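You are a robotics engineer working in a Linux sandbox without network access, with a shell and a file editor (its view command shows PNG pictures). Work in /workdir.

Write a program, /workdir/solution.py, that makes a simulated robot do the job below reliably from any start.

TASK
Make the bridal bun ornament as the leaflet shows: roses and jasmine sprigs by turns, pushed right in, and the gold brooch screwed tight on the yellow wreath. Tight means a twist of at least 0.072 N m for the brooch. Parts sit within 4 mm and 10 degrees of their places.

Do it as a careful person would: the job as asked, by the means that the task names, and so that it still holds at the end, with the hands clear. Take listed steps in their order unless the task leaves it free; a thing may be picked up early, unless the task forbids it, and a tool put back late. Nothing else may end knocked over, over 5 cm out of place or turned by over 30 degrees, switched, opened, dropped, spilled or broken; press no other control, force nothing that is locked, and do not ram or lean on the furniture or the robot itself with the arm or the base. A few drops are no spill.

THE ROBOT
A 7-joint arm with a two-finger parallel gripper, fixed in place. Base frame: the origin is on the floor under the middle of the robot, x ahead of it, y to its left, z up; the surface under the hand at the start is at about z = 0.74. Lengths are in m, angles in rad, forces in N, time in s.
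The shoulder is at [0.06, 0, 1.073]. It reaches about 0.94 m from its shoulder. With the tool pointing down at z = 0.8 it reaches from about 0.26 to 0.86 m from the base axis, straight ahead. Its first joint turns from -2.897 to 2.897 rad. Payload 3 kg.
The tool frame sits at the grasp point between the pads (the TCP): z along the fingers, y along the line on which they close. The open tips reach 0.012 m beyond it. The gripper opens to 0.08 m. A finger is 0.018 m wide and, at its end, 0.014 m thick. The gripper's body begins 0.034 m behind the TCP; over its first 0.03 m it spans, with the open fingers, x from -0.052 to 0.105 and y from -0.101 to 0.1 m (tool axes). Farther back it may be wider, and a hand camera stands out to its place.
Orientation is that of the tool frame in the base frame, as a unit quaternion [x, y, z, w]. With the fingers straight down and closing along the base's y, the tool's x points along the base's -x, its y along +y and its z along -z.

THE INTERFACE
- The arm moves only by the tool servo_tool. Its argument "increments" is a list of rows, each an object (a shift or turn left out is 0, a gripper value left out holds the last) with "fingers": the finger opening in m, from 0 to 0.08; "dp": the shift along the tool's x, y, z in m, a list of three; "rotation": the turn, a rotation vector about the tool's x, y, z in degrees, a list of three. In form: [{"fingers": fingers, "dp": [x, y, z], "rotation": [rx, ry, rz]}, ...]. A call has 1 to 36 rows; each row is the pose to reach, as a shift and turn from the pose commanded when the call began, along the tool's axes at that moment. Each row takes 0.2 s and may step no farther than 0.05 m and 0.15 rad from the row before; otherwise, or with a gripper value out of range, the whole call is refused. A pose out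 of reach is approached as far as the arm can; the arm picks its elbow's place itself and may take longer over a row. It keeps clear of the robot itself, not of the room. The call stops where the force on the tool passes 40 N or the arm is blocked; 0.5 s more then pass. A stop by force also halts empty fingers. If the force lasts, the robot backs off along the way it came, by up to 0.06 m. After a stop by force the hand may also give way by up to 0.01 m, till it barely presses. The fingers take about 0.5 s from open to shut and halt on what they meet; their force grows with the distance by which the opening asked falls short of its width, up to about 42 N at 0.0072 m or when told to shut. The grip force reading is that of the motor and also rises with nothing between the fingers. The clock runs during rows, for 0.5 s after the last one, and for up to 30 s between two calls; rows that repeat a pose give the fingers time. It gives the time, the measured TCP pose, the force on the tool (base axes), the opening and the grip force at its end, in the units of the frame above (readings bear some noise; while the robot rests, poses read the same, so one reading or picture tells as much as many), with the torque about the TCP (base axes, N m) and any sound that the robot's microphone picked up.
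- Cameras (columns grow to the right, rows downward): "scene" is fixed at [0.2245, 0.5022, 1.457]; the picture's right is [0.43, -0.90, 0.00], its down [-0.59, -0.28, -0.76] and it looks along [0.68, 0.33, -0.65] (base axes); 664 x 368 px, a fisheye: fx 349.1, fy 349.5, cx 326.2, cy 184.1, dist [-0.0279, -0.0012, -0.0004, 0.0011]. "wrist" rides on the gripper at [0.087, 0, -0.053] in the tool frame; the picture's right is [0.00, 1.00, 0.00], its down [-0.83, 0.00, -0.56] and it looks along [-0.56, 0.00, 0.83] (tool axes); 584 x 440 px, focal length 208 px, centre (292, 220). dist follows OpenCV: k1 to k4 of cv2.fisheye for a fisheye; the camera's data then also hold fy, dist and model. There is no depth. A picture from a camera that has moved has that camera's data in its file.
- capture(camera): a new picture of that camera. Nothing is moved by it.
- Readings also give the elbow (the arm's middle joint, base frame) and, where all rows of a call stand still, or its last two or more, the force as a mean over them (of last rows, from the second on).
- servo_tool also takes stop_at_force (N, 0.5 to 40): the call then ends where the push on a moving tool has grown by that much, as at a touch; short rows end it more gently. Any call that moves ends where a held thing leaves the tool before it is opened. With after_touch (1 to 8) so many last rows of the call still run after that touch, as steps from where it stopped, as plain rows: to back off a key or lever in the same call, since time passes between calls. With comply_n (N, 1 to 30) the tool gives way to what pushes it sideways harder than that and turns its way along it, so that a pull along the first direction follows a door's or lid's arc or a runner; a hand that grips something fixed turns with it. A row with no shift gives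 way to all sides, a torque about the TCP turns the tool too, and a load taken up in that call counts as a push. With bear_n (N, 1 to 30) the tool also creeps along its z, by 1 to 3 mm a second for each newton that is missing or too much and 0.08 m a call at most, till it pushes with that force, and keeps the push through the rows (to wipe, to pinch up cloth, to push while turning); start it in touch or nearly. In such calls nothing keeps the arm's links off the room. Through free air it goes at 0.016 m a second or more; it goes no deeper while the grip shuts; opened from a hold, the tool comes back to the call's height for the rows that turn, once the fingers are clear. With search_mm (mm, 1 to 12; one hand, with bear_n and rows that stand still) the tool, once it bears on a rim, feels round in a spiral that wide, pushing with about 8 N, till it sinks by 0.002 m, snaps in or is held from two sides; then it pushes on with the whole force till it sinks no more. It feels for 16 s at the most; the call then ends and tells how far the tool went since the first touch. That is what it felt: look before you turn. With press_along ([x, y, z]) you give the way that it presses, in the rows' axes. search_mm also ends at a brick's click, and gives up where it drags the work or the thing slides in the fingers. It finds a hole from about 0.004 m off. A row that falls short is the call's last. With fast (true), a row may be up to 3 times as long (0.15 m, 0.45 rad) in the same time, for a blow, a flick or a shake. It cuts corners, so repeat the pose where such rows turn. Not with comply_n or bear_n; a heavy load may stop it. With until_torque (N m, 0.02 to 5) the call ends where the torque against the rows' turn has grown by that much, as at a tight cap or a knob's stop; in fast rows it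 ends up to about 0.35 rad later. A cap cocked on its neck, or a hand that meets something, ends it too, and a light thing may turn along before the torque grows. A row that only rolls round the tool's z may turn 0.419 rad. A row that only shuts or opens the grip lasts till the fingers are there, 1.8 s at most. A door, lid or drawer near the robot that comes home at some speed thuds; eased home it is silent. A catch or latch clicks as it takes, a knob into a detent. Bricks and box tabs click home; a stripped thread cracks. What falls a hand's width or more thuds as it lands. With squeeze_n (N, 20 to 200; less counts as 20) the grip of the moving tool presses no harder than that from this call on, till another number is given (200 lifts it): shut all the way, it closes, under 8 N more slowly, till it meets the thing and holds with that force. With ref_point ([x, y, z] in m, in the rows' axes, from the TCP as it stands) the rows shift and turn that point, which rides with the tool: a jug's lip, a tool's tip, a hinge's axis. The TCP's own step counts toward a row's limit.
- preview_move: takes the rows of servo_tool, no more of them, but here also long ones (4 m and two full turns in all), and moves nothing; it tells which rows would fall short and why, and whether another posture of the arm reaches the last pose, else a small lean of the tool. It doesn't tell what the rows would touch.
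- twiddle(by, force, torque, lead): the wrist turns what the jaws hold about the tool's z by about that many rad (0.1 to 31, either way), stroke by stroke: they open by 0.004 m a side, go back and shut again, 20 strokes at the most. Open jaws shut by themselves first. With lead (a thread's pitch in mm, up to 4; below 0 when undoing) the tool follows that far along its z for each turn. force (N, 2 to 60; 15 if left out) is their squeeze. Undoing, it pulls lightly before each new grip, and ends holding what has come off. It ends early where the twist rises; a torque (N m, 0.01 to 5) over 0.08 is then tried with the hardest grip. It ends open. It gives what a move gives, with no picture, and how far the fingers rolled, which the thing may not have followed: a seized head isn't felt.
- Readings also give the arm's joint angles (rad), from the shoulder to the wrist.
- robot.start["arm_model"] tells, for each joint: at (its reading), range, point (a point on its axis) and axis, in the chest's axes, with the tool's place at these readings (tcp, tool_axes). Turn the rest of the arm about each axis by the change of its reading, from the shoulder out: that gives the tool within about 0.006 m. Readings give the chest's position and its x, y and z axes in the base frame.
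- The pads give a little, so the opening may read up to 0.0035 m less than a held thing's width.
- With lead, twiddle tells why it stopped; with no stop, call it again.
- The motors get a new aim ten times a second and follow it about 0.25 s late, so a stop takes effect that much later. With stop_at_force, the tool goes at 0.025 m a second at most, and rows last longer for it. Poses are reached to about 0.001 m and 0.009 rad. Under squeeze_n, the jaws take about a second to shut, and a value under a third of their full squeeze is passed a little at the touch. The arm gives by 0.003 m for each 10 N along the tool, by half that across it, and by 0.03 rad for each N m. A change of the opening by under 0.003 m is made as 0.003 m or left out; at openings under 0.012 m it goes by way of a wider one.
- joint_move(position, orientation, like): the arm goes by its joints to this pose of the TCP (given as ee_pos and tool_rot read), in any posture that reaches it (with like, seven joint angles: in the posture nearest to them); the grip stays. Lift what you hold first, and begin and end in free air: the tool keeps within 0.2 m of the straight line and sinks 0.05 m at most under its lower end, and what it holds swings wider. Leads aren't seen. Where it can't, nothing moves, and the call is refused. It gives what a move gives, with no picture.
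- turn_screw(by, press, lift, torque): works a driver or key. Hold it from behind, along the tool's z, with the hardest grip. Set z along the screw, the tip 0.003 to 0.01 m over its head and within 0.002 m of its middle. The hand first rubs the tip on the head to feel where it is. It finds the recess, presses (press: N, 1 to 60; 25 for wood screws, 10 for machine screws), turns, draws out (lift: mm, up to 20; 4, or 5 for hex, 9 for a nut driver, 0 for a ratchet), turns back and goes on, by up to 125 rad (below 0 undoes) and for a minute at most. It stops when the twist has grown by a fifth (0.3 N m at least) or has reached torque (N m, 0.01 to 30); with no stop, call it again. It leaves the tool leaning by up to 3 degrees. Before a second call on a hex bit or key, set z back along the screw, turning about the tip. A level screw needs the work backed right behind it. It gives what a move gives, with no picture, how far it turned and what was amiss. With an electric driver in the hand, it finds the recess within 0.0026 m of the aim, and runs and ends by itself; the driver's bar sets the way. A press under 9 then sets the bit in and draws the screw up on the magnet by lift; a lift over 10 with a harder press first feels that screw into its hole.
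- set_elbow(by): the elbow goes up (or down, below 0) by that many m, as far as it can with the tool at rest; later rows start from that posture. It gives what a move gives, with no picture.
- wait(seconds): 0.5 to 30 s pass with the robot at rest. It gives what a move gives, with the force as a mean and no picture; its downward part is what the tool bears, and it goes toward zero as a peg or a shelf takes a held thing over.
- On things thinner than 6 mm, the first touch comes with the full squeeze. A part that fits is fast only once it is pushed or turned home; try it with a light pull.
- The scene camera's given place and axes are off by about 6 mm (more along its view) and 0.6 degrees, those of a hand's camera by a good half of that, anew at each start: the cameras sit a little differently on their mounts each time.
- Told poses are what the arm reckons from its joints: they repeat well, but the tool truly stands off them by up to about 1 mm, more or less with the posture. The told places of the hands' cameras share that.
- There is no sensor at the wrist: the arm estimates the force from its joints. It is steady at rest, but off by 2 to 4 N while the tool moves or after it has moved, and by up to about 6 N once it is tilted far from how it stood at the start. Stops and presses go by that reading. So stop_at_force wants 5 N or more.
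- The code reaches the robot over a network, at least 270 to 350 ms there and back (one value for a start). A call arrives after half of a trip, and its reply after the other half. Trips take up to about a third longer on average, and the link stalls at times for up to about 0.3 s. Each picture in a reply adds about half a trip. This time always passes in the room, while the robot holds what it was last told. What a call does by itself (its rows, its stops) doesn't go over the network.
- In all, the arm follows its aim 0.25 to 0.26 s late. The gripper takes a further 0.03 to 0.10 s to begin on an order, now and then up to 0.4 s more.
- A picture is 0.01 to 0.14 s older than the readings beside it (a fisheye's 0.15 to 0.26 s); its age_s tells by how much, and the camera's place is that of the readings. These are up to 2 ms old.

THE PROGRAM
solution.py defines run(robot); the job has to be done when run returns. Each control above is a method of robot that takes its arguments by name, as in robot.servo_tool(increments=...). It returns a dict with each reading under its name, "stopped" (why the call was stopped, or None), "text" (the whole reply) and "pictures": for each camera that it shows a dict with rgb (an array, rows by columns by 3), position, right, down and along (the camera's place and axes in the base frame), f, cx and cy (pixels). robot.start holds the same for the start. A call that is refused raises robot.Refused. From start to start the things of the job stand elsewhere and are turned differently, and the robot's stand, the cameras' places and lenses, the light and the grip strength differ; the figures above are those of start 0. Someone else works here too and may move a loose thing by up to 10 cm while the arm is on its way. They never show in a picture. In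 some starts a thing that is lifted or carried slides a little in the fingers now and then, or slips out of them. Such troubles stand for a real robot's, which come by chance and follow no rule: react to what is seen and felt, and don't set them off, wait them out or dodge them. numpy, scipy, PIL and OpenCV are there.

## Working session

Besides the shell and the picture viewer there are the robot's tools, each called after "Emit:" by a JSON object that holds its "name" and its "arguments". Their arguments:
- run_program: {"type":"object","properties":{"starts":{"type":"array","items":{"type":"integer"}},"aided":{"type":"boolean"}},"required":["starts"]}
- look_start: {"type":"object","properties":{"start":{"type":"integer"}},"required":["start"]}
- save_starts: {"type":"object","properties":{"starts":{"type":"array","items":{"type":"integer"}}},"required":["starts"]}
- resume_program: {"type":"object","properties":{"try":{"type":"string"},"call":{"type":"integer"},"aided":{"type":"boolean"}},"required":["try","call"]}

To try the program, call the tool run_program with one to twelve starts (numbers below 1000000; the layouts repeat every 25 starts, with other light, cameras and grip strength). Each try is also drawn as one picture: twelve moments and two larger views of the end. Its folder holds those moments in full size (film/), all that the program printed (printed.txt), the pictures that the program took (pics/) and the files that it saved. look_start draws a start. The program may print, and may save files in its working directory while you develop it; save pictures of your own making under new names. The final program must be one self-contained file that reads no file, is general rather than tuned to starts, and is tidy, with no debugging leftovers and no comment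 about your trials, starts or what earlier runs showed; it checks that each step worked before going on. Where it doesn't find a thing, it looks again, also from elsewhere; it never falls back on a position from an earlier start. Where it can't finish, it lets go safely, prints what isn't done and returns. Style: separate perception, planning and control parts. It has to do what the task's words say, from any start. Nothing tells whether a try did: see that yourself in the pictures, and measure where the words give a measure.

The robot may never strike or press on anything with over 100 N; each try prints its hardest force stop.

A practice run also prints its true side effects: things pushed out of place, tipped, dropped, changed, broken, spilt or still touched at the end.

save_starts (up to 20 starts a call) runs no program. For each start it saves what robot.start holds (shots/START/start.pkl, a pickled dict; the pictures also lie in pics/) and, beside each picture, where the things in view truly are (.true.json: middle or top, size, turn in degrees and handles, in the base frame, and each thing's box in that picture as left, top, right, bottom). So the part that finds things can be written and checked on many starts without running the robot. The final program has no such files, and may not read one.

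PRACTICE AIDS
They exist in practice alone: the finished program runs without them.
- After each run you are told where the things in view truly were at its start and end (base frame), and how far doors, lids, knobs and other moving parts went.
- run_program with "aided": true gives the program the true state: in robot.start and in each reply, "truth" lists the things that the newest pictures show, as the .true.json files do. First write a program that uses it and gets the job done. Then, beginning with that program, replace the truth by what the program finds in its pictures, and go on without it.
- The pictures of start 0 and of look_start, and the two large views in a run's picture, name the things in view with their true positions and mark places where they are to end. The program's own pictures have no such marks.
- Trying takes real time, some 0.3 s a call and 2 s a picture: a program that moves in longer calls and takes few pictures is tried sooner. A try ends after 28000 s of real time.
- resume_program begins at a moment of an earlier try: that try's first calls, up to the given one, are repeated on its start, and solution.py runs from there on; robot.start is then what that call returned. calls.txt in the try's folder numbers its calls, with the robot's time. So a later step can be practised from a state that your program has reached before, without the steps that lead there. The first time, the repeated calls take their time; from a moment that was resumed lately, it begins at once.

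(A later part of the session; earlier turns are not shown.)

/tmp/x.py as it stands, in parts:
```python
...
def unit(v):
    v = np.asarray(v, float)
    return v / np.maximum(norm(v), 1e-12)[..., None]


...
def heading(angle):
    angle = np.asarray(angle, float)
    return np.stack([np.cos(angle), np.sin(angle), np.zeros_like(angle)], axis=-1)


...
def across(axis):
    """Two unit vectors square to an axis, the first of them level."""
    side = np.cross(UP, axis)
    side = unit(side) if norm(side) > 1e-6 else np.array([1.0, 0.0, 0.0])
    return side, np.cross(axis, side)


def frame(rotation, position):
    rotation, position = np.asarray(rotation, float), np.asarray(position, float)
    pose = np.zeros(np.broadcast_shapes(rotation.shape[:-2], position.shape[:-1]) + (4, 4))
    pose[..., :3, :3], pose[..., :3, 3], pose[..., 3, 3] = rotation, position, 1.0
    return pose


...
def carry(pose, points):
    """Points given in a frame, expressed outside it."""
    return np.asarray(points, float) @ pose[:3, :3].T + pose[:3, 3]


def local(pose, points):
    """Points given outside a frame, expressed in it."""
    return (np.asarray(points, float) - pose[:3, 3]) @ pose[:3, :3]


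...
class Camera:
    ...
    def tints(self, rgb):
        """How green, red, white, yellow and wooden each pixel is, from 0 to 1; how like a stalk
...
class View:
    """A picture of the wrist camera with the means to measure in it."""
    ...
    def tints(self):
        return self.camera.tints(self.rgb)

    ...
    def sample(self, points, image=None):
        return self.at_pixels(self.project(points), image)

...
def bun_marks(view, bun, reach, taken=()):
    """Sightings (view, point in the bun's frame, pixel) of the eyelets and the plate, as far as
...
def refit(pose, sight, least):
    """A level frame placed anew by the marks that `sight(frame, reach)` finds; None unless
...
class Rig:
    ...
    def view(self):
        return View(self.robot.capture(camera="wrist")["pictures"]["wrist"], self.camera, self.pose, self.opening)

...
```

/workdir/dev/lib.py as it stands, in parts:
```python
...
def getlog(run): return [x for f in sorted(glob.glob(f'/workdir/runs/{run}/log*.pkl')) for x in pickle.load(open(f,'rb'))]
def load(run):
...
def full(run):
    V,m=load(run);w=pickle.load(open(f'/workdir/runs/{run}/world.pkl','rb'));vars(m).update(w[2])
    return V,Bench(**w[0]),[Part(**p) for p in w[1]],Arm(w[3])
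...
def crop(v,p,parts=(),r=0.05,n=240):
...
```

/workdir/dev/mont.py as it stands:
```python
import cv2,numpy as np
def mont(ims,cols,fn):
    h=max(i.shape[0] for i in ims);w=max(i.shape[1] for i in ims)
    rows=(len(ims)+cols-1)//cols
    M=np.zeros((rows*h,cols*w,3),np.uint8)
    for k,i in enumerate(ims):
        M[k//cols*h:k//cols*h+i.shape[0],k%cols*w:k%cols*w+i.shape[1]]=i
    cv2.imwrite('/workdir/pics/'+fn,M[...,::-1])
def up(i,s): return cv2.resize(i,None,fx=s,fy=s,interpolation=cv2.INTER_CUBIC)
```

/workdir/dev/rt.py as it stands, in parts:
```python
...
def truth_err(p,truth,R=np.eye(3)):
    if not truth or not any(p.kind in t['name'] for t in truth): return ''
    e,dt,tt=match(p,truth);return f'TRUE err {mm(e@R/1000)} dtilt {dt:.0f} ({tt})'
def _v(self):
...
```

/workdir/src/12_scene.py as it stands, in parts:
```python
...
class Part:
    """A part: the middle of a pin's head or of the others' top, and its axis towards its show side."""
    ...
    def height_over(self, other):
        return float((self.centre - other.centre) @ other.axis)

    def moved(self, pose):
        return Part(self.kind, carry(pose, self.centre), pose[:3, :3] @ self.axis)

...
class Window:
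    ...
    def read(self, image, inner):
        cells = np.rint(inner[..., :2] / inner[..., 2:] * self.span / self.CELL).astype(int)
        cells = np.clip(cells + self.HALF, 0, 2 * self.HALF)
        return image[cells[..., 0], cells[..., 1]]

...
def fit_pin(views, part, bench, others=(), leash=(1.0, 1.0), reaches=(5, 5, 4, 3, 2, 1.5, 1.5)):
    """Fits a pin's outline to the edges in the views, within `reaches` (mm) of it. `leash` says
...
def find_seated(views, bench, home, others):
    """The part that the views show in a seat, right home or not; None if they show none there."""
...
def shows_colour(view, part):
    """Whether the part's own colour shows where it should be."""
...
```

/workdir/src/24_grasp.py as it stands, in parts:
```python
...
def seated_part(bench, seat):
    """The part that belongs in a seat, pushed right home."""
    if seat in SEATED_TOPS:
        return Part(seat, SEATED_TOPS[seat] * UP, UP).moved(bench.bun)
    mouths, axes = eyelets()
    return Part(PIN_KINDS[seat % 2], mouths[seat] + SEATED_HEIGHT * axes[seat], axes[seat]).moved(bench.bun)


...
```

```bash
cd /workdir && sed -n 195,282p src/10_view.py; grep -h GONE runs/05[1-6]*/dbg.txt runs/047*/dbg.txt | cut -c1-140
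```

```text
            if good.sum() < 20:
                return None
            fit = np.linalg.lstsq(design[good], edges[good], rcond=None)[0]
            good = (fall.max(1) > 0.6) & (np.abs(design @ fit - edges) < limit)
        middle = middle + fit[:2]
    if abs(fit[2] - radius) > 0.0008:
        return None
    return centre + middle @ plane


def eyelets():
    """The eyelets' mouths and outward axes in the bun's frame."""
    outward = heading(np.arange(10) * np.pi / 5)
    return (outward * EYELET_RING + UP * EYELET_HEIGHT,
            outward * np.sin(EYELET_LEAN) + UP * np.cos(EYELET_LEAN))


def bun_marks(view, bun, reach, taken=()):
    """Sightings (view, point in the bun's frame, pixel) of the eyelets and the plate, as far as
    their seats are not taken."""
    circles = dict(enumerate(zip(*eyelets(), [EYELET_RIM] * 10)), wreath=(PLATE_HEIGHT * UP, UP, PLATE_RADIUS))
    marks = []
    for seat, (middle, axis, radius) in circles.items():
        if seat not in taken and norm(view.eye - bun[:3, 3]) < 0.32:
            seen = find_circle(view, carry(bun, middle), bun[:3, :3] @ axis, radius, reach, (0.7, 0.3, 0.0))
            if seen is not None:
                marks.append((view, middle, view.project(seen)))
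    return marks


def holder_marks(view, board, reach):
    """Sightings (view, point in the board's frame, pixel) of the holders' bores."""
    marks = []
    for top in HOLDERS:
        if norm(carry(board, top) - view.eye) < 0.33:
            seen = find_circle(view, carry(board, top), UP, HOLDER_BORE, reach, (-0.6, -0.4, 0.0))
            if seen is not None:
                marks.append((view, top, view.project(seen)))
    return marks


def nudged(pose, change):
    """A level frame shifted along its own axes and turned about the vertical."""
    return pose @ frame(turn(change[3] * UP), change[:3])


def mark_errors(marks, pose):
    return np.ravel([view.project(carry(pose, point)) - pixel for view, point, pixel in marks])


def refit(pose, sight, least):
    """A level frame placed anew by the marks that `sight(frame, reach)` finds; None unless
    the least number of them agree."""
    for reach in (0.01, 0.002):
        marks = sight(pose, reach)
        if len(marks) < least:
            return None
        pose = nudged(pose, least_squares(
            lambda x: np.append(mark_errors(marks, nudged(pose, x)), x / [0.02, 0.02, 0.0002, 0.1]),
            np.zeros(4), loss="cauchy", x_scale=0.001).x)
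    return pose if np.median(np.abs(mark_errors(marks, pose))) < 0.8 else None


def calibrate(camera, views, board, bun):
    """Finds the camera's mounting error, and with it the frames of the board and the bun,
    from the holders and eyelets as seen from several sides. None if they don't agree."""
    change = np.zeros(14)
    slack = np.array([0.01] * 3 + [0.015] * 3 + [0.05, 0.05, 0.002, 0.05] * 2)

    def apply(x):
        camera.correction = frame(turn(x[3:6]), x[:3])
        return nudged(board, x[6:10]), nudged(bun, x[10:])

    def errors(x):
        new_board, new_bun = apply(x)
        return np.concatenate([mark_errors(bores, new_board), mark_errors(mouths, new_bun),
                               x / slack])

    for reach, scale in ((0.012, 1.5), (0.003, 0.5)):
        new_board, new_bun = apply(change)
        bores = [mark for view in views for mark in holder_marks(view, new_board, reach)]
        mouths = [mark for view in views for mark in bun_marks(view, new_bun, reach)]
        if len(bores) < 12 or len(mouths) < 20:
            return None
        change = least_squares(errors, change, loss="cauchy", f_scale=scale, x_scale=0.001).x
    return apply(change) if np.median(np.abs(errors(change))) < 0.5 else None


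1155s v139 SEATS 8:-0.5~2.8 4:-0.8~2.1 2:0.9 6:-0.9~3.3 0:-0.6 3:0.2 9:-0.0 5:-0.1 7:-0.0 GONE {1}
1120s v143 SEATS 8:-0.3~2.3 6:-0.3~2.6 4:-0.7~2.4 2:-0.6 0:-0.6 3:-0.1 5:0.4 1:0.8 7:0.7 GONE {9}
1033s v135 SEATS 8:-0.3 6:-0.3 4:-0.3 0:-0.2~2.0 5:0.4 1:0.5 9:0.6 7:0.7 3:1.7 GONE {2}
1231s v166 SEATS 8:-0.6~2.3 6:-0.9~2.8 4:-0.5 0:-0.2~2.3 5:0.2 1:0.4 9:0.4 7:0.5 GONE {3}
1815s v246 SEATS 8:-0.5 6:-0.1~2.7 4:0.4~3.0 0:-0.8 5:1.1 1:0.4~2.1 9:0.2 7:0.8 wreath:0.2 GONE {2}
656s v81 SEATS 8:-0.6 4:-0.2 6:-0.6 2:-0.9~2.6 GONE {0}
896s v111 SEATS 8:-0.1 4:0.4 6:-0.2 2:-0.5~2.1 GONE {0}
1023s v131 SEATS 8:-0.4 4:-0.2 6:-0.6 2:-0.8~2.7 GONE {0}
1150s v151 SEATS 8:-0.5 4:-0.2 6:-0.7 2:-0.8~2.6 GONE {0}
785s v102 SEATS 8:-0.7 2:-0.3 6:-0.6 4:-0.2 0:-0.4 3:0.0 5:0.1 GONE {9}
```

```bash
cd /workdir && cat >> dev/lib.py <<'E'
def frompics(run,cam):
    V=[]
    for f in sorted(glob.glob(f'/workdir/runs/{run}/pics/*wrist.json'),key=lambda f:int(f.split('/')[-1].split('_')[0])):
        p=json.load(open(f));p['rgb']=cv2.imread(f[:-4]+'png')[...,::-1]
        c=frame(np.column_stack([p['right'],p['down'],p['along']]),p['position'])
        tool=c@np.linalg.inv(frame(np.column_stack([[0,1,0],[-.828,0,-.561],[-.561,0,.828]]),[0.086,0.001,-0.055]))
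        v=View(p,cam,tool,0.08);v.f=f.split('/')[-1];V.append(v)
    return V
E
cat > dev/w5.py <<'E'
exec(open('/workdir/dev/lib.py').read())
V0,B,loose,arm=full('056_start109');V=frompics('055_start109',V0[0].camera)
L=getlog('056_start109');B.bun=L[20][1]['bun']
def share(view,part):
    plane=np.array(across(unit(view.eye-part.centre)));pts=part.centre+0.0045*heading(np.arange(24)*np.pi/12)[:,:2]@plane
    return round(float(np.mean(view.sample(pts,np.maximum(view.tints['red'],view.tints['green'])))),2),np.rint(view.sample(pts).mean(0)).astype(int).tolist()
for i,v in enumerate(V):
    e=local(B.bun,v.eye)
    if abs(e[2]-0.203)<0.012 and np.hypot(*e[:2])<0.09 and i>150:
        print(i,v.f[:3],*[share(v,seated_part(B,k)) for k in (6,8)])
E
python dev/w5.py
```

```text
151 514 (1.0, [41, 2, 2]) (1.0, [10, 1, 1])
152 516 (1.0, [55, 2, 3]) (1.0, [53, 2, 2])
158 540 (1.0, [43, 3, 3]) (1.0, [66, 3, 4])
159 542 (1.0, [54, 2, 2]) (1.0, [48, 2, 3])
162 557 (1.0, [37, 2, 2]) (1.0, [64, 3, 4])
163 559 (1.0, [57, 3, 3]) (1.0, [49, 2, 3])
170 588 (1.0, [53, 2, 3]) (1.0, [47, 2, 3])
171 590 (1.0, [36, 2, 2]) (1.0, [13, 1, 2])
174 606 (1.0, [50, 2, 3]) (1.0, [44, 2, 2])
175 608 (1.0, [40, 2, 3]) (1.0, [16, 1, 1])
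179 620 (1.0, [59, 3, 4]) (1.0, [51, 3, 3])
180 623 (1.0, [40, 2, 3]) (1.0, [58, 2, 4])
183 638 (1.0, [60, 3, 3]) (1.0, [39, 2, 2])
184 640 (1.0, [46, 2, 2]) (1.0, [58, 3, 4])
191 668 (1.0, [45, 3, 3]) (1.0, [85, 5, 8])
192 670 (1.0, [50, 2, 3]) (1.0, [97, 5, 7])
195 686 (1.0, [30, 2, 2]) (1.0, [37, 3, 3])
196 688 (1.0, [38, 3, 3]) (1.0, [60, 3, 4])
202 704 (1.0, [29, 1, 1]) (1.0, [11, 1, 2])
203 706 (1.0, [50, 2, 3]) (1.0, [44, 2, 3])
206 715 (1.0, [27, 2, 2]) (1.0, [9, 1, 1])
207 717 (1.0, [54, 3, 3]) (1.0, [43, 2, 3])
217 753 (1.0, [48, 4, 4]) (1.0, [81, 5, 7])
218 757 (1.0, [51, 2, 3]) (0.87, [49, 43, 16])
221 773 (1.0, [39, 3, 3]) (1.0, [89, 6, 8])
222 775 (1.0, [46, 2, 2]) (1.0, [60, 3, 4])
233 817 (1.0, [51, 2, 2]) (1.0, [38, 2, 3])
234 819 (1.0, [15, 1, 1]) (1.0, [26, 2, 2])
236 865 (1.0, [37, 3, 3]) (1.0, [47, 4, 4])
237 867 (1.0, [46, 3, 4]) (1.0, [85, 5, 7])
```

```bash
cd /workdir && grep GONE runs/05[1-6]*/dbg.txt runs/047*/dbg.txt | cut -c1-40; cat > dev/w6.py <<'E'
exec(open('/workdir/dev/lib.py').read())
V0,B,loose,arm=full('056_start109');V=frompics('055_start109',V0[0].camera)
L=getlog('056_start109');B.bun=L[20][1]['bun'];ims=[]
for i,v in enumerate(V):
    e=local(B.bun,v.eye)
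    if abs(e[2]-0.203)<0.012 and np.hypot(*e[:2])<0.09 and i<200:
        im=crop(v,carry(B.bun,0.06*UP),(),0.1,150);cv2.putText(im,str(i),(2,12),0,.45,(255,255,0));ims.append(im)
mont(ims,10,'m1.png')
E
python dev/w6.py
```

```text
runs/056_start112/dbg.txt:1155s v139 SEA
runs/056_start113/dbg.txt:1120s v143 SEA
runs/056_start115/dbg.txt:1033s v135 SEA
runs/056_start115/dbg.txt:1231s v166 SEA
runs/056_start115/dbg.txt:1815s v246 SEA
runs/056_start116/dbg.txt:656s v81 SEATS
runs/056_start116/dbg.txt:896s v111 SEAT
runs/056_start116/dbg.txt:1023s v131 SEA
runs/056_start116/dbg.txt:1150s v151 SEA
runs/047_start51/dbg.txt:785s v102 SEATS
```

View /workdir/pics/m1.png

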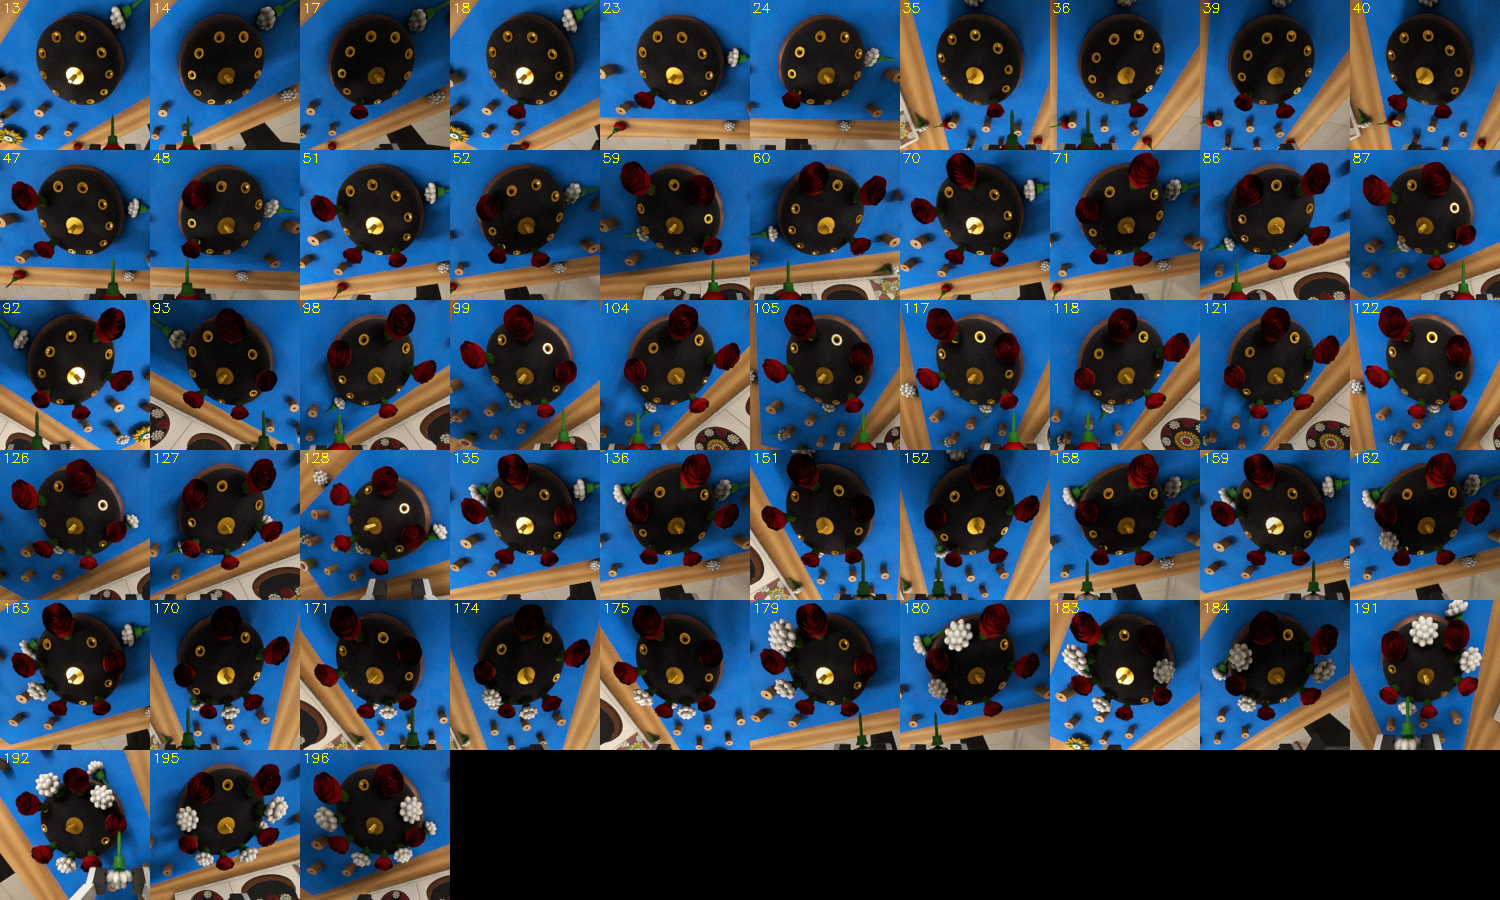

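```bash
cd /workdir && grep -v '^  ' runs/056_start116/dbg.txt | sed 's/TRUE err //' | grep -B9 -A1 GONE | grep -v '^ bun' | cut -c1-140; grep -B22 '656s v81' runs/056_start116/dbg.txt | grep '^  [0-9]' | cut -c1-150
```

```text
599s v72 TAKE rose [-276,-72,12] tilt 92 a35d6 c1.9 lean 57 [-0.4,0.2,0.3] dtilt 2 (90)
 glimpse 72 hover ok 1.00 0.94 d[-1.0,-0.3,0.6] a35d32>a33d33 [0.0,0.1,-0.5] dtilt 2 (90)
622s v75 FIT 0 tilt 25 c0.2 lean 14 back 42
 glimpse 75 held ok 0.92 0.97 d[-0.8,0.0,1.2] a35d6>a32d7 [0.0,0.2,-0.5] dtilt 2 (23)
 slide 76 4.2 [1.0,0.4,3.9] dtilt -3 (28)
638s v77 FINISH [53,10,73] tilt 25 c0.3 lean 25 back 36
656s v81 SEATS 8:-0.6 4:-0.2 6:-0.6 2:-0.9~2.6 GONE {0}
--
842s v102 TAKE rose [-275,-75,13] tilt 91 a35d6 c1.5 lean 56 [-0.1,0.3,0.4] dtilt 1 (90)
 glimpse 102 hover ok 1.00 0.96 d[-1.1,-0.1,0.5] a35d32>a33d33 [0.2,-0.2,-0.4] dtilt 1 (90)
864s v105 FIT 0 tilt 25 c0.2 lean 14 back 42
 glimpse 105 held ok 0.96 0.99 d[-1.4,-0.2,0.9] a35d6>a32d7 [-0.2,-0.1,-0.9] dtilt -0 (25)
 slide 106 4.2 [1.3,-0.7,3.9] dtilt -7 (32)
878s v107 FINISH [53,10,73] tilt 25 c0.3 lean 25 back 35
896s v111 SEATS 8:-0.1 4:0.4 6:-0.2 2:-0.5~2.1 GONE {0}
--
971s v122 TAKE rose [-276,-75,12] tilt 92 a35d9 c2.1 lean 57 [-1.1,-0.1,-0.1] dtilt 2 (90)
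 glimpse 122 hover ok 1.00 0.94 d[-1.0,0.1,0.6] a35d35>a33d35 [-0.5,0.8,-0.6] dtilt 2 (90)
992s v125 FIT 0 tilt 25 c0.2 lean 14 back 42
 glimpse 125 held ok 0.98 0.98 d[-0.6,-0.1,1.4] a35d9>a32d10 [-1.0,0.0,-0.5] dtilt 1 (24)
 slide 126 4.2 [0.5,-0.3,3.9] dtilt -4 (29)
1005s v127 FINISH [52,10,73] tilt 25 c0.3 lean 25 back 36
1023s v131 SEATS 8:-0.4 4:-0.2 6:-0.6 2:-0.8~2.7 GONE {0}
--
1099s v142 TAKE rose [-276,-75,13] tilt 91 a35d6 c1.6 lean 56 [-0.1,0.4,0.4] dtilt 1 (90)
 glimpse 142 hover ok 1.00 0.96 d[-1.1,-0.3,0.6] a35d32>a32d33 [0.1,-0.3,-0.5] dtilt 1 (90)
1119s v145 FIT 0 tilt 25 c0.2 lean 14 back 42
 glimpse 145 held ok 0.96 0.98 d[-1.2,-0.4,1.1] a35d6>a32d7 [0.7,-0.3,-0.5] dtilt 1 (24)
 slide 146 4.6 [1.6,-0.5,4.6] dtilt -5 (30)
1133s v147 FINISH [52,10,73] tilt 25 c0.3 lean 25 back 35
1150s v151 SEATS 8:-0.5 4:-0.2 6:-0.7 2:-0.8~2.6 GONE {0}
  628.2 bring_home w22.6/1.1 F[1,2,-1] err [0.3,-0.4,-0.4] 0.5    
  629.8 bring_home w22.8/1.8 F[1,1,2] err [0.3,1.0,1.1] 0.5    
  631.7 let_go w31.9/0.0 F[0,1,0]     
  633.3 let_go w31.9/0.0 F[1,3,0] err [0.3,0.5,-0.0] 0.0    
  634.6 ready_fingers w31.9/0.0 F[0,2,-1] err [0.4,-0.3,0.2] 0.1    
  635.9 ready_fingers w0.0/20.2 F[0,2,-1]     
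  638.5 finish w0.0/20.5 F[0,2,2] err [-0.4,-0.6,-0.2] 0.4    
  643.1 push_to w0.0/20.1 F[0,1,2] err [0.1,0.1,-0.2] 0.2    
  644.9 let_go w0.0/20.3 F[0,3,-1] err [0.5,0.7,0.3] 0.0    
  647.2 sight_bun w79.9/0.1 F[2,2,0] err [-0.3,-0.5,0.7] 0.3    
  649.5 sight_bun w79.9/0.1 F[-1,2,-1] err [-0.1,0.2,-0.7] 0.1    
  653.8 sight_bun w79.9/0.1 F[1,2,0] err [-0.4,-0.1,-0.3] 0.3    
  656.1 sight_bun w79.9/0.0 F[0,3,-1] err [-0.3,-0.4,0.3] 0.3    
```

```bash
cd /workdir && cat > dev/w7.py <<'E'
exec(open('/workdir/dev/lib.py').read())
V0,B,loose,arm=full('056_start109');V=frompics('055_start109',V0[0].camera)
L=getlog('056_start109');B.bun=L[20][1]['bun'];ims=[]
for i in (126,128,135):
    vs=V[i:i+2]
    b=refit(B.bun,lambda pose,reach:[m for v in vs for m in bun_marks(v,pose,reach,(0,2,4,6,8))],2)
    if b is not None:B=replace(B,bun=b)
    for k in (0,2,4,6,8):
        h=seated_part(B,k);o=[seated_part(B,j) for j in (0,2,4,6,8) if j!=k];p=find_seated(vs,B,h,o)
        print(i,k,b is not None,p and round(p.height_over(h)*1000,1),[shows_colour(v,h) for v in vs],np.round(fit_pin(vs,h,B,o,(1.,1e-6))[1:],2))
print([ (i,V[i].f[:3]) for i in range(120,152)])
for i in range(122,152): ims.append(cv2.resize(np.uint8(V[i].rgb),None,fx=.4,fy=.4,interpolation=cv2.INTER_AREA));cv2.putText(ims[-1],str(i),(2,12),0,.45,(255,255,0))
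mont(ims,6,'m1.png')
E
python dev/w7.py
```

```text
126 0 True -0.9 [np.True_, np.True_] [0.99 0.65 2.  ]
126 2 True -0.4 [np.True_, np.True_] [1.   0.75 2.  ]
126 4 True -0.9 [np.True_, np.True_] [0.94 0.55 2.  ]
126 6 True -0.5 [np.True_, np.True_] [0.89 0.24 2.  ]
126 8 True 0.1 [np.True_, np.True_] [0.98 0.64 2.  ]
128 0 True -0.4 [np.True_, np.True_] [0.94 0.71 2.  ]
128 2 True -0.5 [np.True_, np.True_] [1.   0.59 2.  ]
128 4 True 0.1 [np.True_, np.True_] [0.87 0.84 2.  ]
128 6 True 0.1 [np.True_, np.True_] [0.96 0.68 2.  ]
128 8 True -0.3 [np.True_, np.True_] [0.99 0.66 2.  ]
135 0 True -0.5 [np.True_, np.True_] [0.96 0.75 2.  ]
135 2 True -1.0 [np.True_, np.True_] [0.94 0.   2.  ]
135 4 True -0.3 [np.True_, np.True_] [0.82 0.64 2.  ]
135 6 True -0.7 [np.True_, np.True_] [0.99 0.6  2.  ]
135 8 True -0.7 [np.True_, np.True_] [1.   0.67 2.  ]
[(120, '418'), (121, '428'), (122, '430'), (123, '432'), (124, '435'), (125, '438'), (126, '445'), (127, '447'), (128, '452'), (129, '454'), (130, '456'), (131, '458'), (132, '461'), (133, '463'), (134, '465'), (135, '467'), (136, '469'), (137, '471'), (138, '473'), (139, '475'), (140, '477'), (141, '479'), (142, '481'), (143, '483'), (144, '485'), (145, '488'), (146, '490'), (147, '493'), (148, '502'), (149, '504'), (150, '507'), (151, '514')]
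```

```bash
cd /workdir && cat > dev/w8.py <<'E'
exec(open('/workdir/dev/lib.py').read())
V0,B,loose,arm=full('056_start109');V=frompics('055_start109',V0[0].camera);ims=[]
for i in (88,94,100,106,116,117,118,119,120,121,122,123,124,125,126,127,128,129):
    ims.append(np.uint8(V[i].rgb[110:380,170:420]).copy());cv2.putText(ims[-1],str(i)+' '+V[i].f[:3],(2,12),0,.45,(255,255,0))
mont(ims,6,'m1.png')
E
python dev/w8.py; grep -n . runs/055_start109/calls.txt | awk -F: '{print $2}' | sed -n 385,430p | tr '\n' ';'
```

```text
385 839.7 s capture;386 845.7 s servo_tool;387 847.4 s servo_tool;388 847.8 s capture;389 852.5 s servo_tool;390 853.5 s servo_tool;391 854.3 s servo_tool;392 855.6 s wait;393 857.5 s servo_tool;394 861.8 s servo_tool;395 862.1 s capture;396 864.2 s servo_tool;397 864.5 s capture;398 867.4 s servo_tool;399 868.7 s wait;400 870.1 s wait;401 871.5 s wait;402 871.8 s capture;403 874.9 s servo_tool;404 875.2 s capture;405 877.9 s servo_tool;406 878.2 s capture;407 880.9 s servo_tool;408 881.2 s capture;409 887.6 s servo_tool;410 887.9 s capture;411 890.8 s servo_tool;412 891.2 s capture;413 894.0 s servo_tool;414 894.4 s capture;415 903.1 s servo_tool;416 903.4 s capture;417 905.5 s servo_tool;418 905.8 s capture;419 910.6 s servo_tool;420 911.0 s capture;421 914.0 s servo_tool;422 914.4 s capture;423 917.3 s servo_tool;424 917.7 s capture;425 920.3 s servo_tool;426 920.7 s capture;427 923.5 s servo_tool;428 923.9 s capture;429 926.2 s servo_tool;430 926.5 s capture;
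```

View /workdir/pics/m1.png

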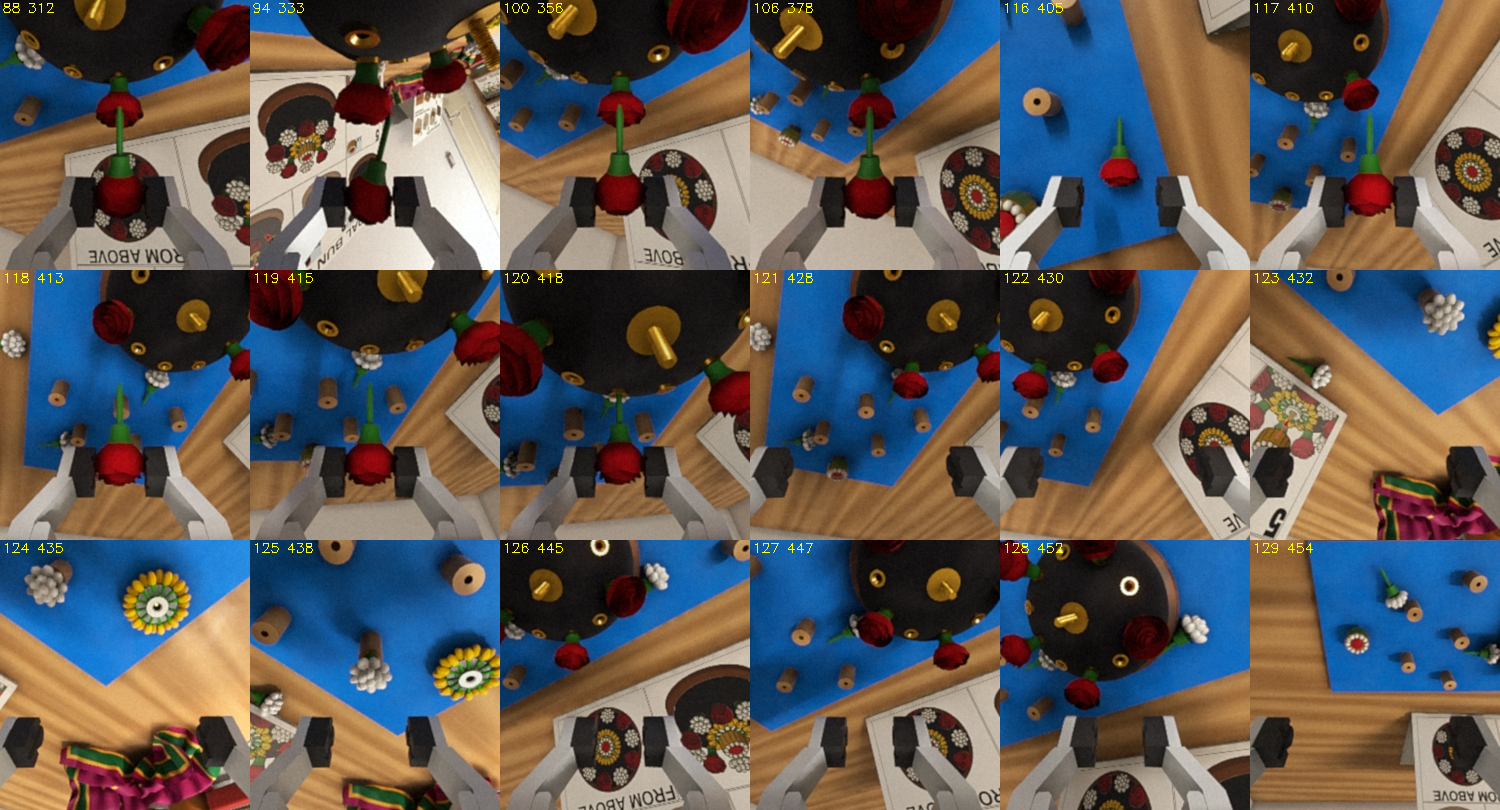

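```bash
cd /workdir && cat > dev/w8.py <<'E'
exec(open('/workdir/dev/lib.py').read())
V0,B,loose,arm=full('056_start109');V=frompics('055_start109',V0[0].camera);ims=[]
for i in range(23,63):
    ims.append(cv2.resize(np.uint8(V[i].rgb[:380,70:520]),None,fx=.42,fy=.42,interpolation=cv2.INTER_AREA));cv2.putText(ims[-1],str(i)+' '+V[i].f[:3],(2,12),0,.45,(255,255,0))
mont(ims,8,'m1.png')
E
python dev/w8.py
```

```text
(no output)
```

View /workdir/pics/m1.png

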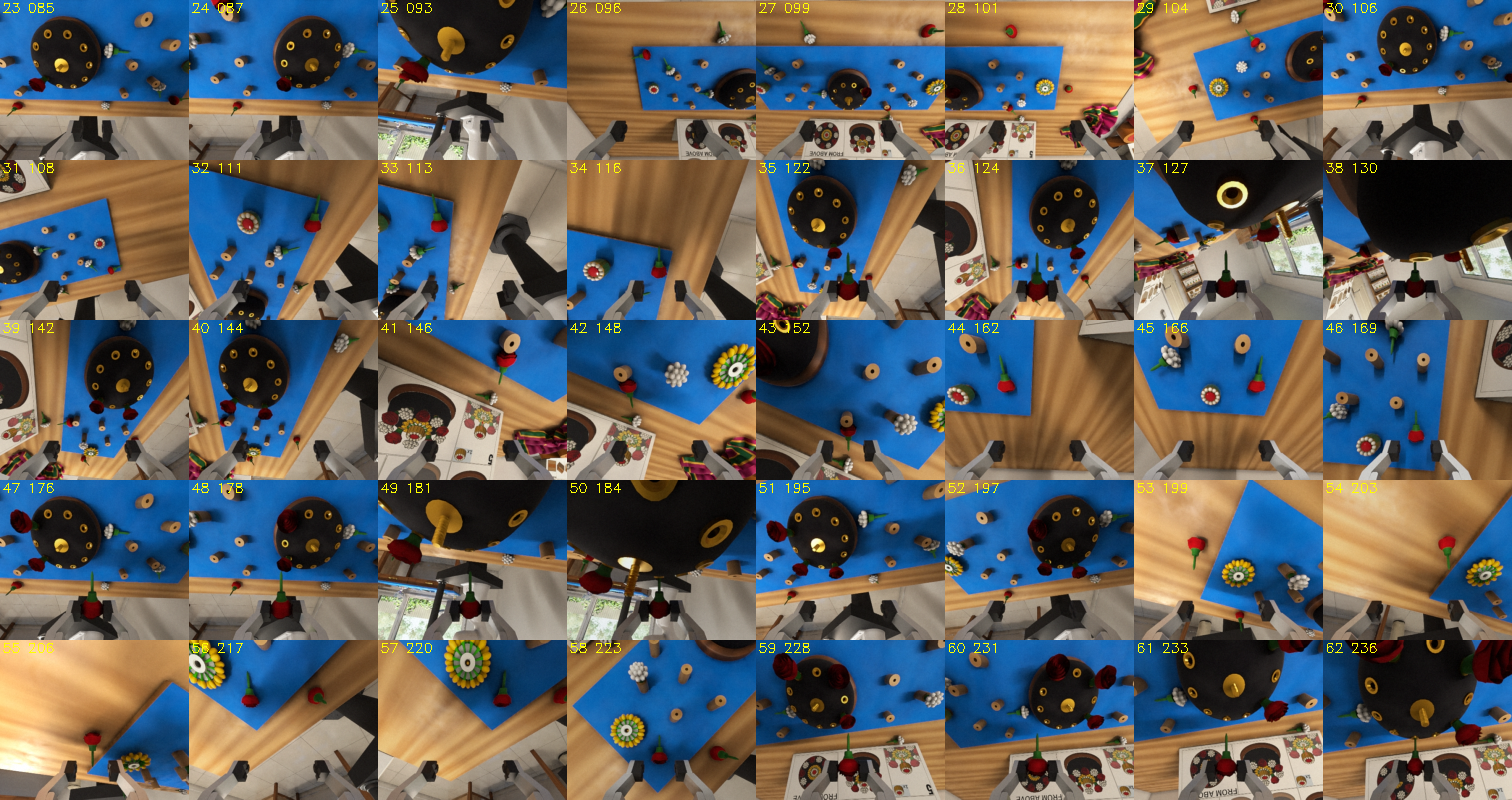

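```bash
cd /workdir && cat > dev/w9.py <<'E'
import glob,re,collections
rows=[]
for f in sorted(glob.glob('runs/047*/dbg.txt')+glob.glob('runs/05[146]*/dbg.txt')):
    L=[l for l in open(f) if not l.startswith('  ')]
    out=[]
    for i,l in enumerate(L):
        if l.startswith(' slide'):
            s=l.split()[2];fit=[x for x in L[:i] if ' FIT ' in x][-1].split();seat=fit[3]
            nxt=[x for x in L[i:] if 'SEATS' in x or 'SETBACK' in x][0]
            tilt=re.search(r'\((\d+)\)',l).group(1)
            if s=='None' or float(s)>2.3: out.append(f"{seat}:{s}/t{tilt}/l{fit[8]}"+('!GONE' if 'GONE' in nxt else '!SB' if 'SETBACK' in nxt else ''))
            rows.append(s)
    print(f[5:-8],*out)
print(len(rows))
E
python dev/w9.py
```

```text
047_start51 3:4.6/t24/l38 5:3.8/t24/l38 9:5.0/t26/l42!GONE 9:3.4/t25/l46 7:4.6/t24/l42
047_start54 9:4.2/t24/l42 3:5.0/t25/l42 1:4.6/t24/l42 5:5.0/t23/l46 7:4.2/t25/l38
047_start55 3:4.2/t25/l38 9:3.0/t25/l38 7:3.4/t25/l46 1:3.4/t25/l38 5:4.6/t25/l46
047_start56 9:4.6/t26/l50 1:4.6/t23/l42 5:5.0/t25/l32 3:3.8/t24/l38 7:3.0/t24/l38
047_start58 9:3.4/t25/l42 5:3.8/t25/l32 7:3.8/t24/l42 1:3.0/t25/l45 3:3.8/t25/l34
047_start59 3:3.8/t25/l25 5:4.6/t25/l46 9:3.8/t25/l42 7:4.2/t25/l46
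047_start60 9:4.6/t24/l55 1:4.2/t23/l46 5:4.2/t24/l46
047_start62 3:4.6/t25/l42 9:3.8/t25/l50 5:3.4/t24/l35 1:4.6/t24/l32 7:3.8/t25/l46
047_start63 5:3.4/t25/l42 3:5.0/t24/l35 9:4.6/t24/l46 1:4.2/t24/l46 7:4.2/t25/l34
047_start64 9:4.2/t24/l59 7:3.8/t25/l39 3:5.0/t25/l38 5:4.6/t24/l39 1:4.2/t24/l46
047_start65 1:3.0/t24/l42 5:4.6/t23/l27 9:5.8/t24/l32 7:2.6/t24/l38 3:4.6/t25/l38
047_start66 3:4.2/t26/l42 9:4.6/t24/l50 5:5.0/t24/l38 7:4.6/t24/l42 1:4.2/t25/l42
051_start57 1:5.0/t24/l25 5:5.4/t27/l38 9:3.8/t24/l46 3:3.4/t24/l35 7:3.4/t24/l38
051_start67 5:5.0/t25/l27 9:5.0/t25/l42 7:5.0/t25/l42 3:7.8/t24/l42!SB 3:3.8/t25/l38 1:4.6/t24/l32
051_start68 1:3.0/t23/l23 3:4.2/t24/l42 9:4.6/t24/l46 7:3.4/t25/l38 5:3.4/t25/l32
051_start69 9:4.2/t25/l42 5:4.2/t25/l25 3:3.8/t25/l38 1:4.2/t25/l42 7:3.0/t24/l38
051_start70 1:3.8/t23/l38 9:4.6/t25/l50 5:3.8/t25/l29 3:5.4/t24/l35 7:4.2/t25/l35
051_start71 3:5.4/t24/l42 5:3.0/t24/l35 7:4.2/t25/l38 1:4.2/t24/l42
051_start72 5:3.4/t25/l25 9:5.4/t24/l27 1:5.0/t24/l50 7:4.2/t25/l34 3:3.4/t26/l38
051_start73 5:3.8/t25/l27 9:4.6/t25/l50 7:4.6/t24/l38 3:5.0/t24/l42 1:4.6/t24/l32
051_start74 3:4.6/t24/l38 9:3.4/t24/l42 5:4.2/t26/l50 7:3.8/t25/l34
051_start83 9:3.8/t25/l42 7:6.6/t25/l38!SB 3:5.4/t25/l46 1:3.8/t25/l38 7:4.2/t26/l39 5:4.2/t25/l32
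051_start84 3:5.0/t24/l25 5:4.6/t25/l50 9:4.2/t24/l44 1:3.4/t24/l42 7:5.0/t25/l42
051_start86 1:3.0/t25/l27 5:5.4/t25/l27 9:3.8/t24/l42 3:3.8/t25/l35 7:4.6/t24/l38
054_start62 3:4.6/t24/l42 9:3.4/t25/l46 5:5.4/t24/l32 7:4.2/t24/l38 1:3.8/t25/l54
054_start63 5:2.6/t25/l38 3:5.0/t23/l38 9:4.6/t24/l46 1:4.6/t25/l35 7:5.4/t24/l34
054_start69 5:4.6/t25/l27 1:4.2/t24/l38 9:5.4/t27/l42!SB 3:3.0/t25/l38 9:4.6/t25/l42 7:3.0/t24/l38
054_start84 3:5.0/t26/l25 5:5.0/t24/l46 7:3.8/t25/l46 9:4.2/t25/l42
054_start86 1:6.2/t25/l27!SB 9:3.4/t25/l42 1:4.2/t26/l27 5:3.8/t25/l32 3:5.0/t24/l38 7:4.2/t24/l38
056_start109 3:3.4/t26/l25 5:3.4/t24/l46 9:7.4/t24/l46!SB 1:3.8/t25/l29 7:5.0/t26/l48 9:3.4/t24/l46
056_start112 3:3.0/t25/l42 9:3.0/t25/l46 5:4.2/t25/l32 1:3.0/t25/l32 7:3.4/t24/l38
056_start113 3:4.2/t25/l38 5:3.4/t24/l38 9:4.6/t24/l46 1:4.2/t25/l46 7:4.2/t25/l34
056_start114 3:4.6/t24/l38 9:5.4/t25/l42 5:5.0/t25/l29 1:4.2/t24/l32 7:4.2/t25/l42
056_start115 5:3.0/t24/l25 1:4.6/t25/l42 9:3.0/t24/l38 7:3.0/t25/l38 3:3.8/t24/l34
056_start116 0:4.2/t28/l14!GONE 0:4.2/t32/l14!GONE 0:4.2/t29/l14!GONE 0:4.6/t30/l14!GONE 9:3.8/t25/l50 3:3.0/t24/l46 5:4.2/t25/l38 1:3.8/t24/l46 7:3.8/t24/l34
056_start117 1:3.0/t23/l27 9:3.4/t26/l42 5:3.8/t24/l46 7:4.6/t24/l42 3:4.6/t25/l34
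372
```

```bash
cd /workdir && cat > dev/w10.py <<'E'
exec(open('/workdir/dev/lib.py').read())
run='056_start116';V,B,loose,arm=full(run);L=getlog(run);ims=[]
for i in (75,76,105,106,125,126,145,146):
    o=L[i][1];h=Part(*o['held']).moved(V[i].tool)
    ims.append(crop(V[i],h.at(-0.028),[h],0.05,360))
mont(ims,4,'m1.png')
E
python dev/w10.py; grep -v '^  ' runs/056_start116/dbg.txt | sed 's/TRUE err //' | grep -B1 -A2 'FIT [02468]' | cut -c1-140 | grep -v '^--'
```

```text
 bun 2 ('[0.4,-0.1,0.2]', -0.1) E[-0.4,0.4]-0.0 
235s v26 FIT 8 tilt 25 c0.3 lean 37 back 42
 glimpse 26 held ok 0.88 1.00 d[0.0,0.1,0.2] a60d6>a60d6 [-0.7,-0.4,-0.1] dtilt 1 (24)
 slide 27 0.6 [-0.3,0.1,-0.1] dtilt 1 (24)
 bun 2 ('[0.0,-0.0,-0.1]', -0.0) E[-0.5,0.5]-0.1 
293s v35 FIT 4 tilt 25 c1.1 lean 59 back 42
 glimpse 35 held ok 0.86 0.99 d[-0.5,0.0,-0.0] a70d7>a70d7 [0.4,0.4,-0.9] dtilt 0 (25)
 slide 36 0.2 [-0.8,-0.3,-0.7] dtilt -1 (26)
 bun 2 ('[-0.0,0.1,-0.0]', -0.0) E[-0.5,0.6]-0.0 
418s v51 FIT 6 tilt 25 c0.1 lean 22 back 42
 glimpse 51 held ok 0.90 0.99 d[0.1,-0.1,1.2] a40d6>a39d8 [-1.3,0.5,-1.0] dtilt 2 (23)
 slide 52 -0.6 [-1.2,-0.2,-0.4] dtilt 2 (23)
 bun 2 ('[0.1,-0.0,0.0]', 0.0) E[-0.5,0.5]-0.0 
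520s v63 FIT 2 tilt 25 c0.1 lean 11 back 42
 glimpse 63 held ok 0.91 1.00 d[-0.8,-0.2,0.4] a35d7>a34d7 [0.2,0.5,0.1] dtilt 1 (24)
 slide 64 -0.6 [-0.9,-0.2,-0.6] dtilt 1 (24)
 bun 2 ('[-0.2,0.0,-0.1]', 0.0) E[-0.7,0.4]-0.0 
622s v75 FIT 0 tilt 25 c0.2 lean 14 back 42
 glimpse 75 held ok 0.92 0.97 d[-0.8,0.0,1.2] a35d6>a32d7 [0.0,0.2,-0.5] dtilt 2 (23)
 slide 76 4.2 [1.0,0.4,3.9] dtilt -3 (28)
 bun 2 ('[0.3,-0.2,-0.0]', -0.0) E[-0.7,0.4]-0.1 
864s v105 FIT 0 tilt 25 c0.2 lean 14 back 42
 glimpse 105 held ok 0.96 0.99 d[-1.4,-0.2,0.9] a35d6>a32d7 [-0.2,-0.1,-0.9] dtilt -0 (25)
 slide 106 4.2 [1.3,-0.7,3.9] dtilt -7 (32)
 bun 2 ('[0.0,0.2,-0.1]', 0.0) E[-0.8,0.5]-0.0 
992s v125 FIT 0 tilt 25 c0.2 lean 14 back 42
 glimpse 125 held ok 0.98 0.98 d[-0.6,-0.1,1.4] a35d9>a32d10 [-1.0,0.0,-0.5] dtilt 1 (24)
 slide 126 4.2 [0.5,-0.3,3.9] dtilt -4 (29)
 bun 2 ('[0.1,-0.1,0.1]', 0.1) E[-0.8,0.6]-0.0 
1119s v145 FIT 0 tilt 25 c0.2 lean 14 back 42
 glimpse 145 held ok 0.96 0.98 d[-1.2,-0.4,1.1] a35d6>a32d7 [0.7,-0.3,-0.5] dtilt 1 (24)
 slide 146 4.6 [1.6,-0.5,4.6] dtilt -5 (30)
 bun 2 ('[-0.1,0.3,0.1]', 0.0) E[-0.6,0.6]-0.1 
1291s v168 FIT 0 tilt 25 c0.5 lean 44 back 42
 glimpse 168 held ok 0.89 0.90 d[-1.0,-0.2,1.0] a30d6>a30d7 [-0.4,-0.4,-0.9] dtilt 0 (25)
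 slide 169 0.6 [-0.8,-0.5,0.8] dtilt -0 (25)
```

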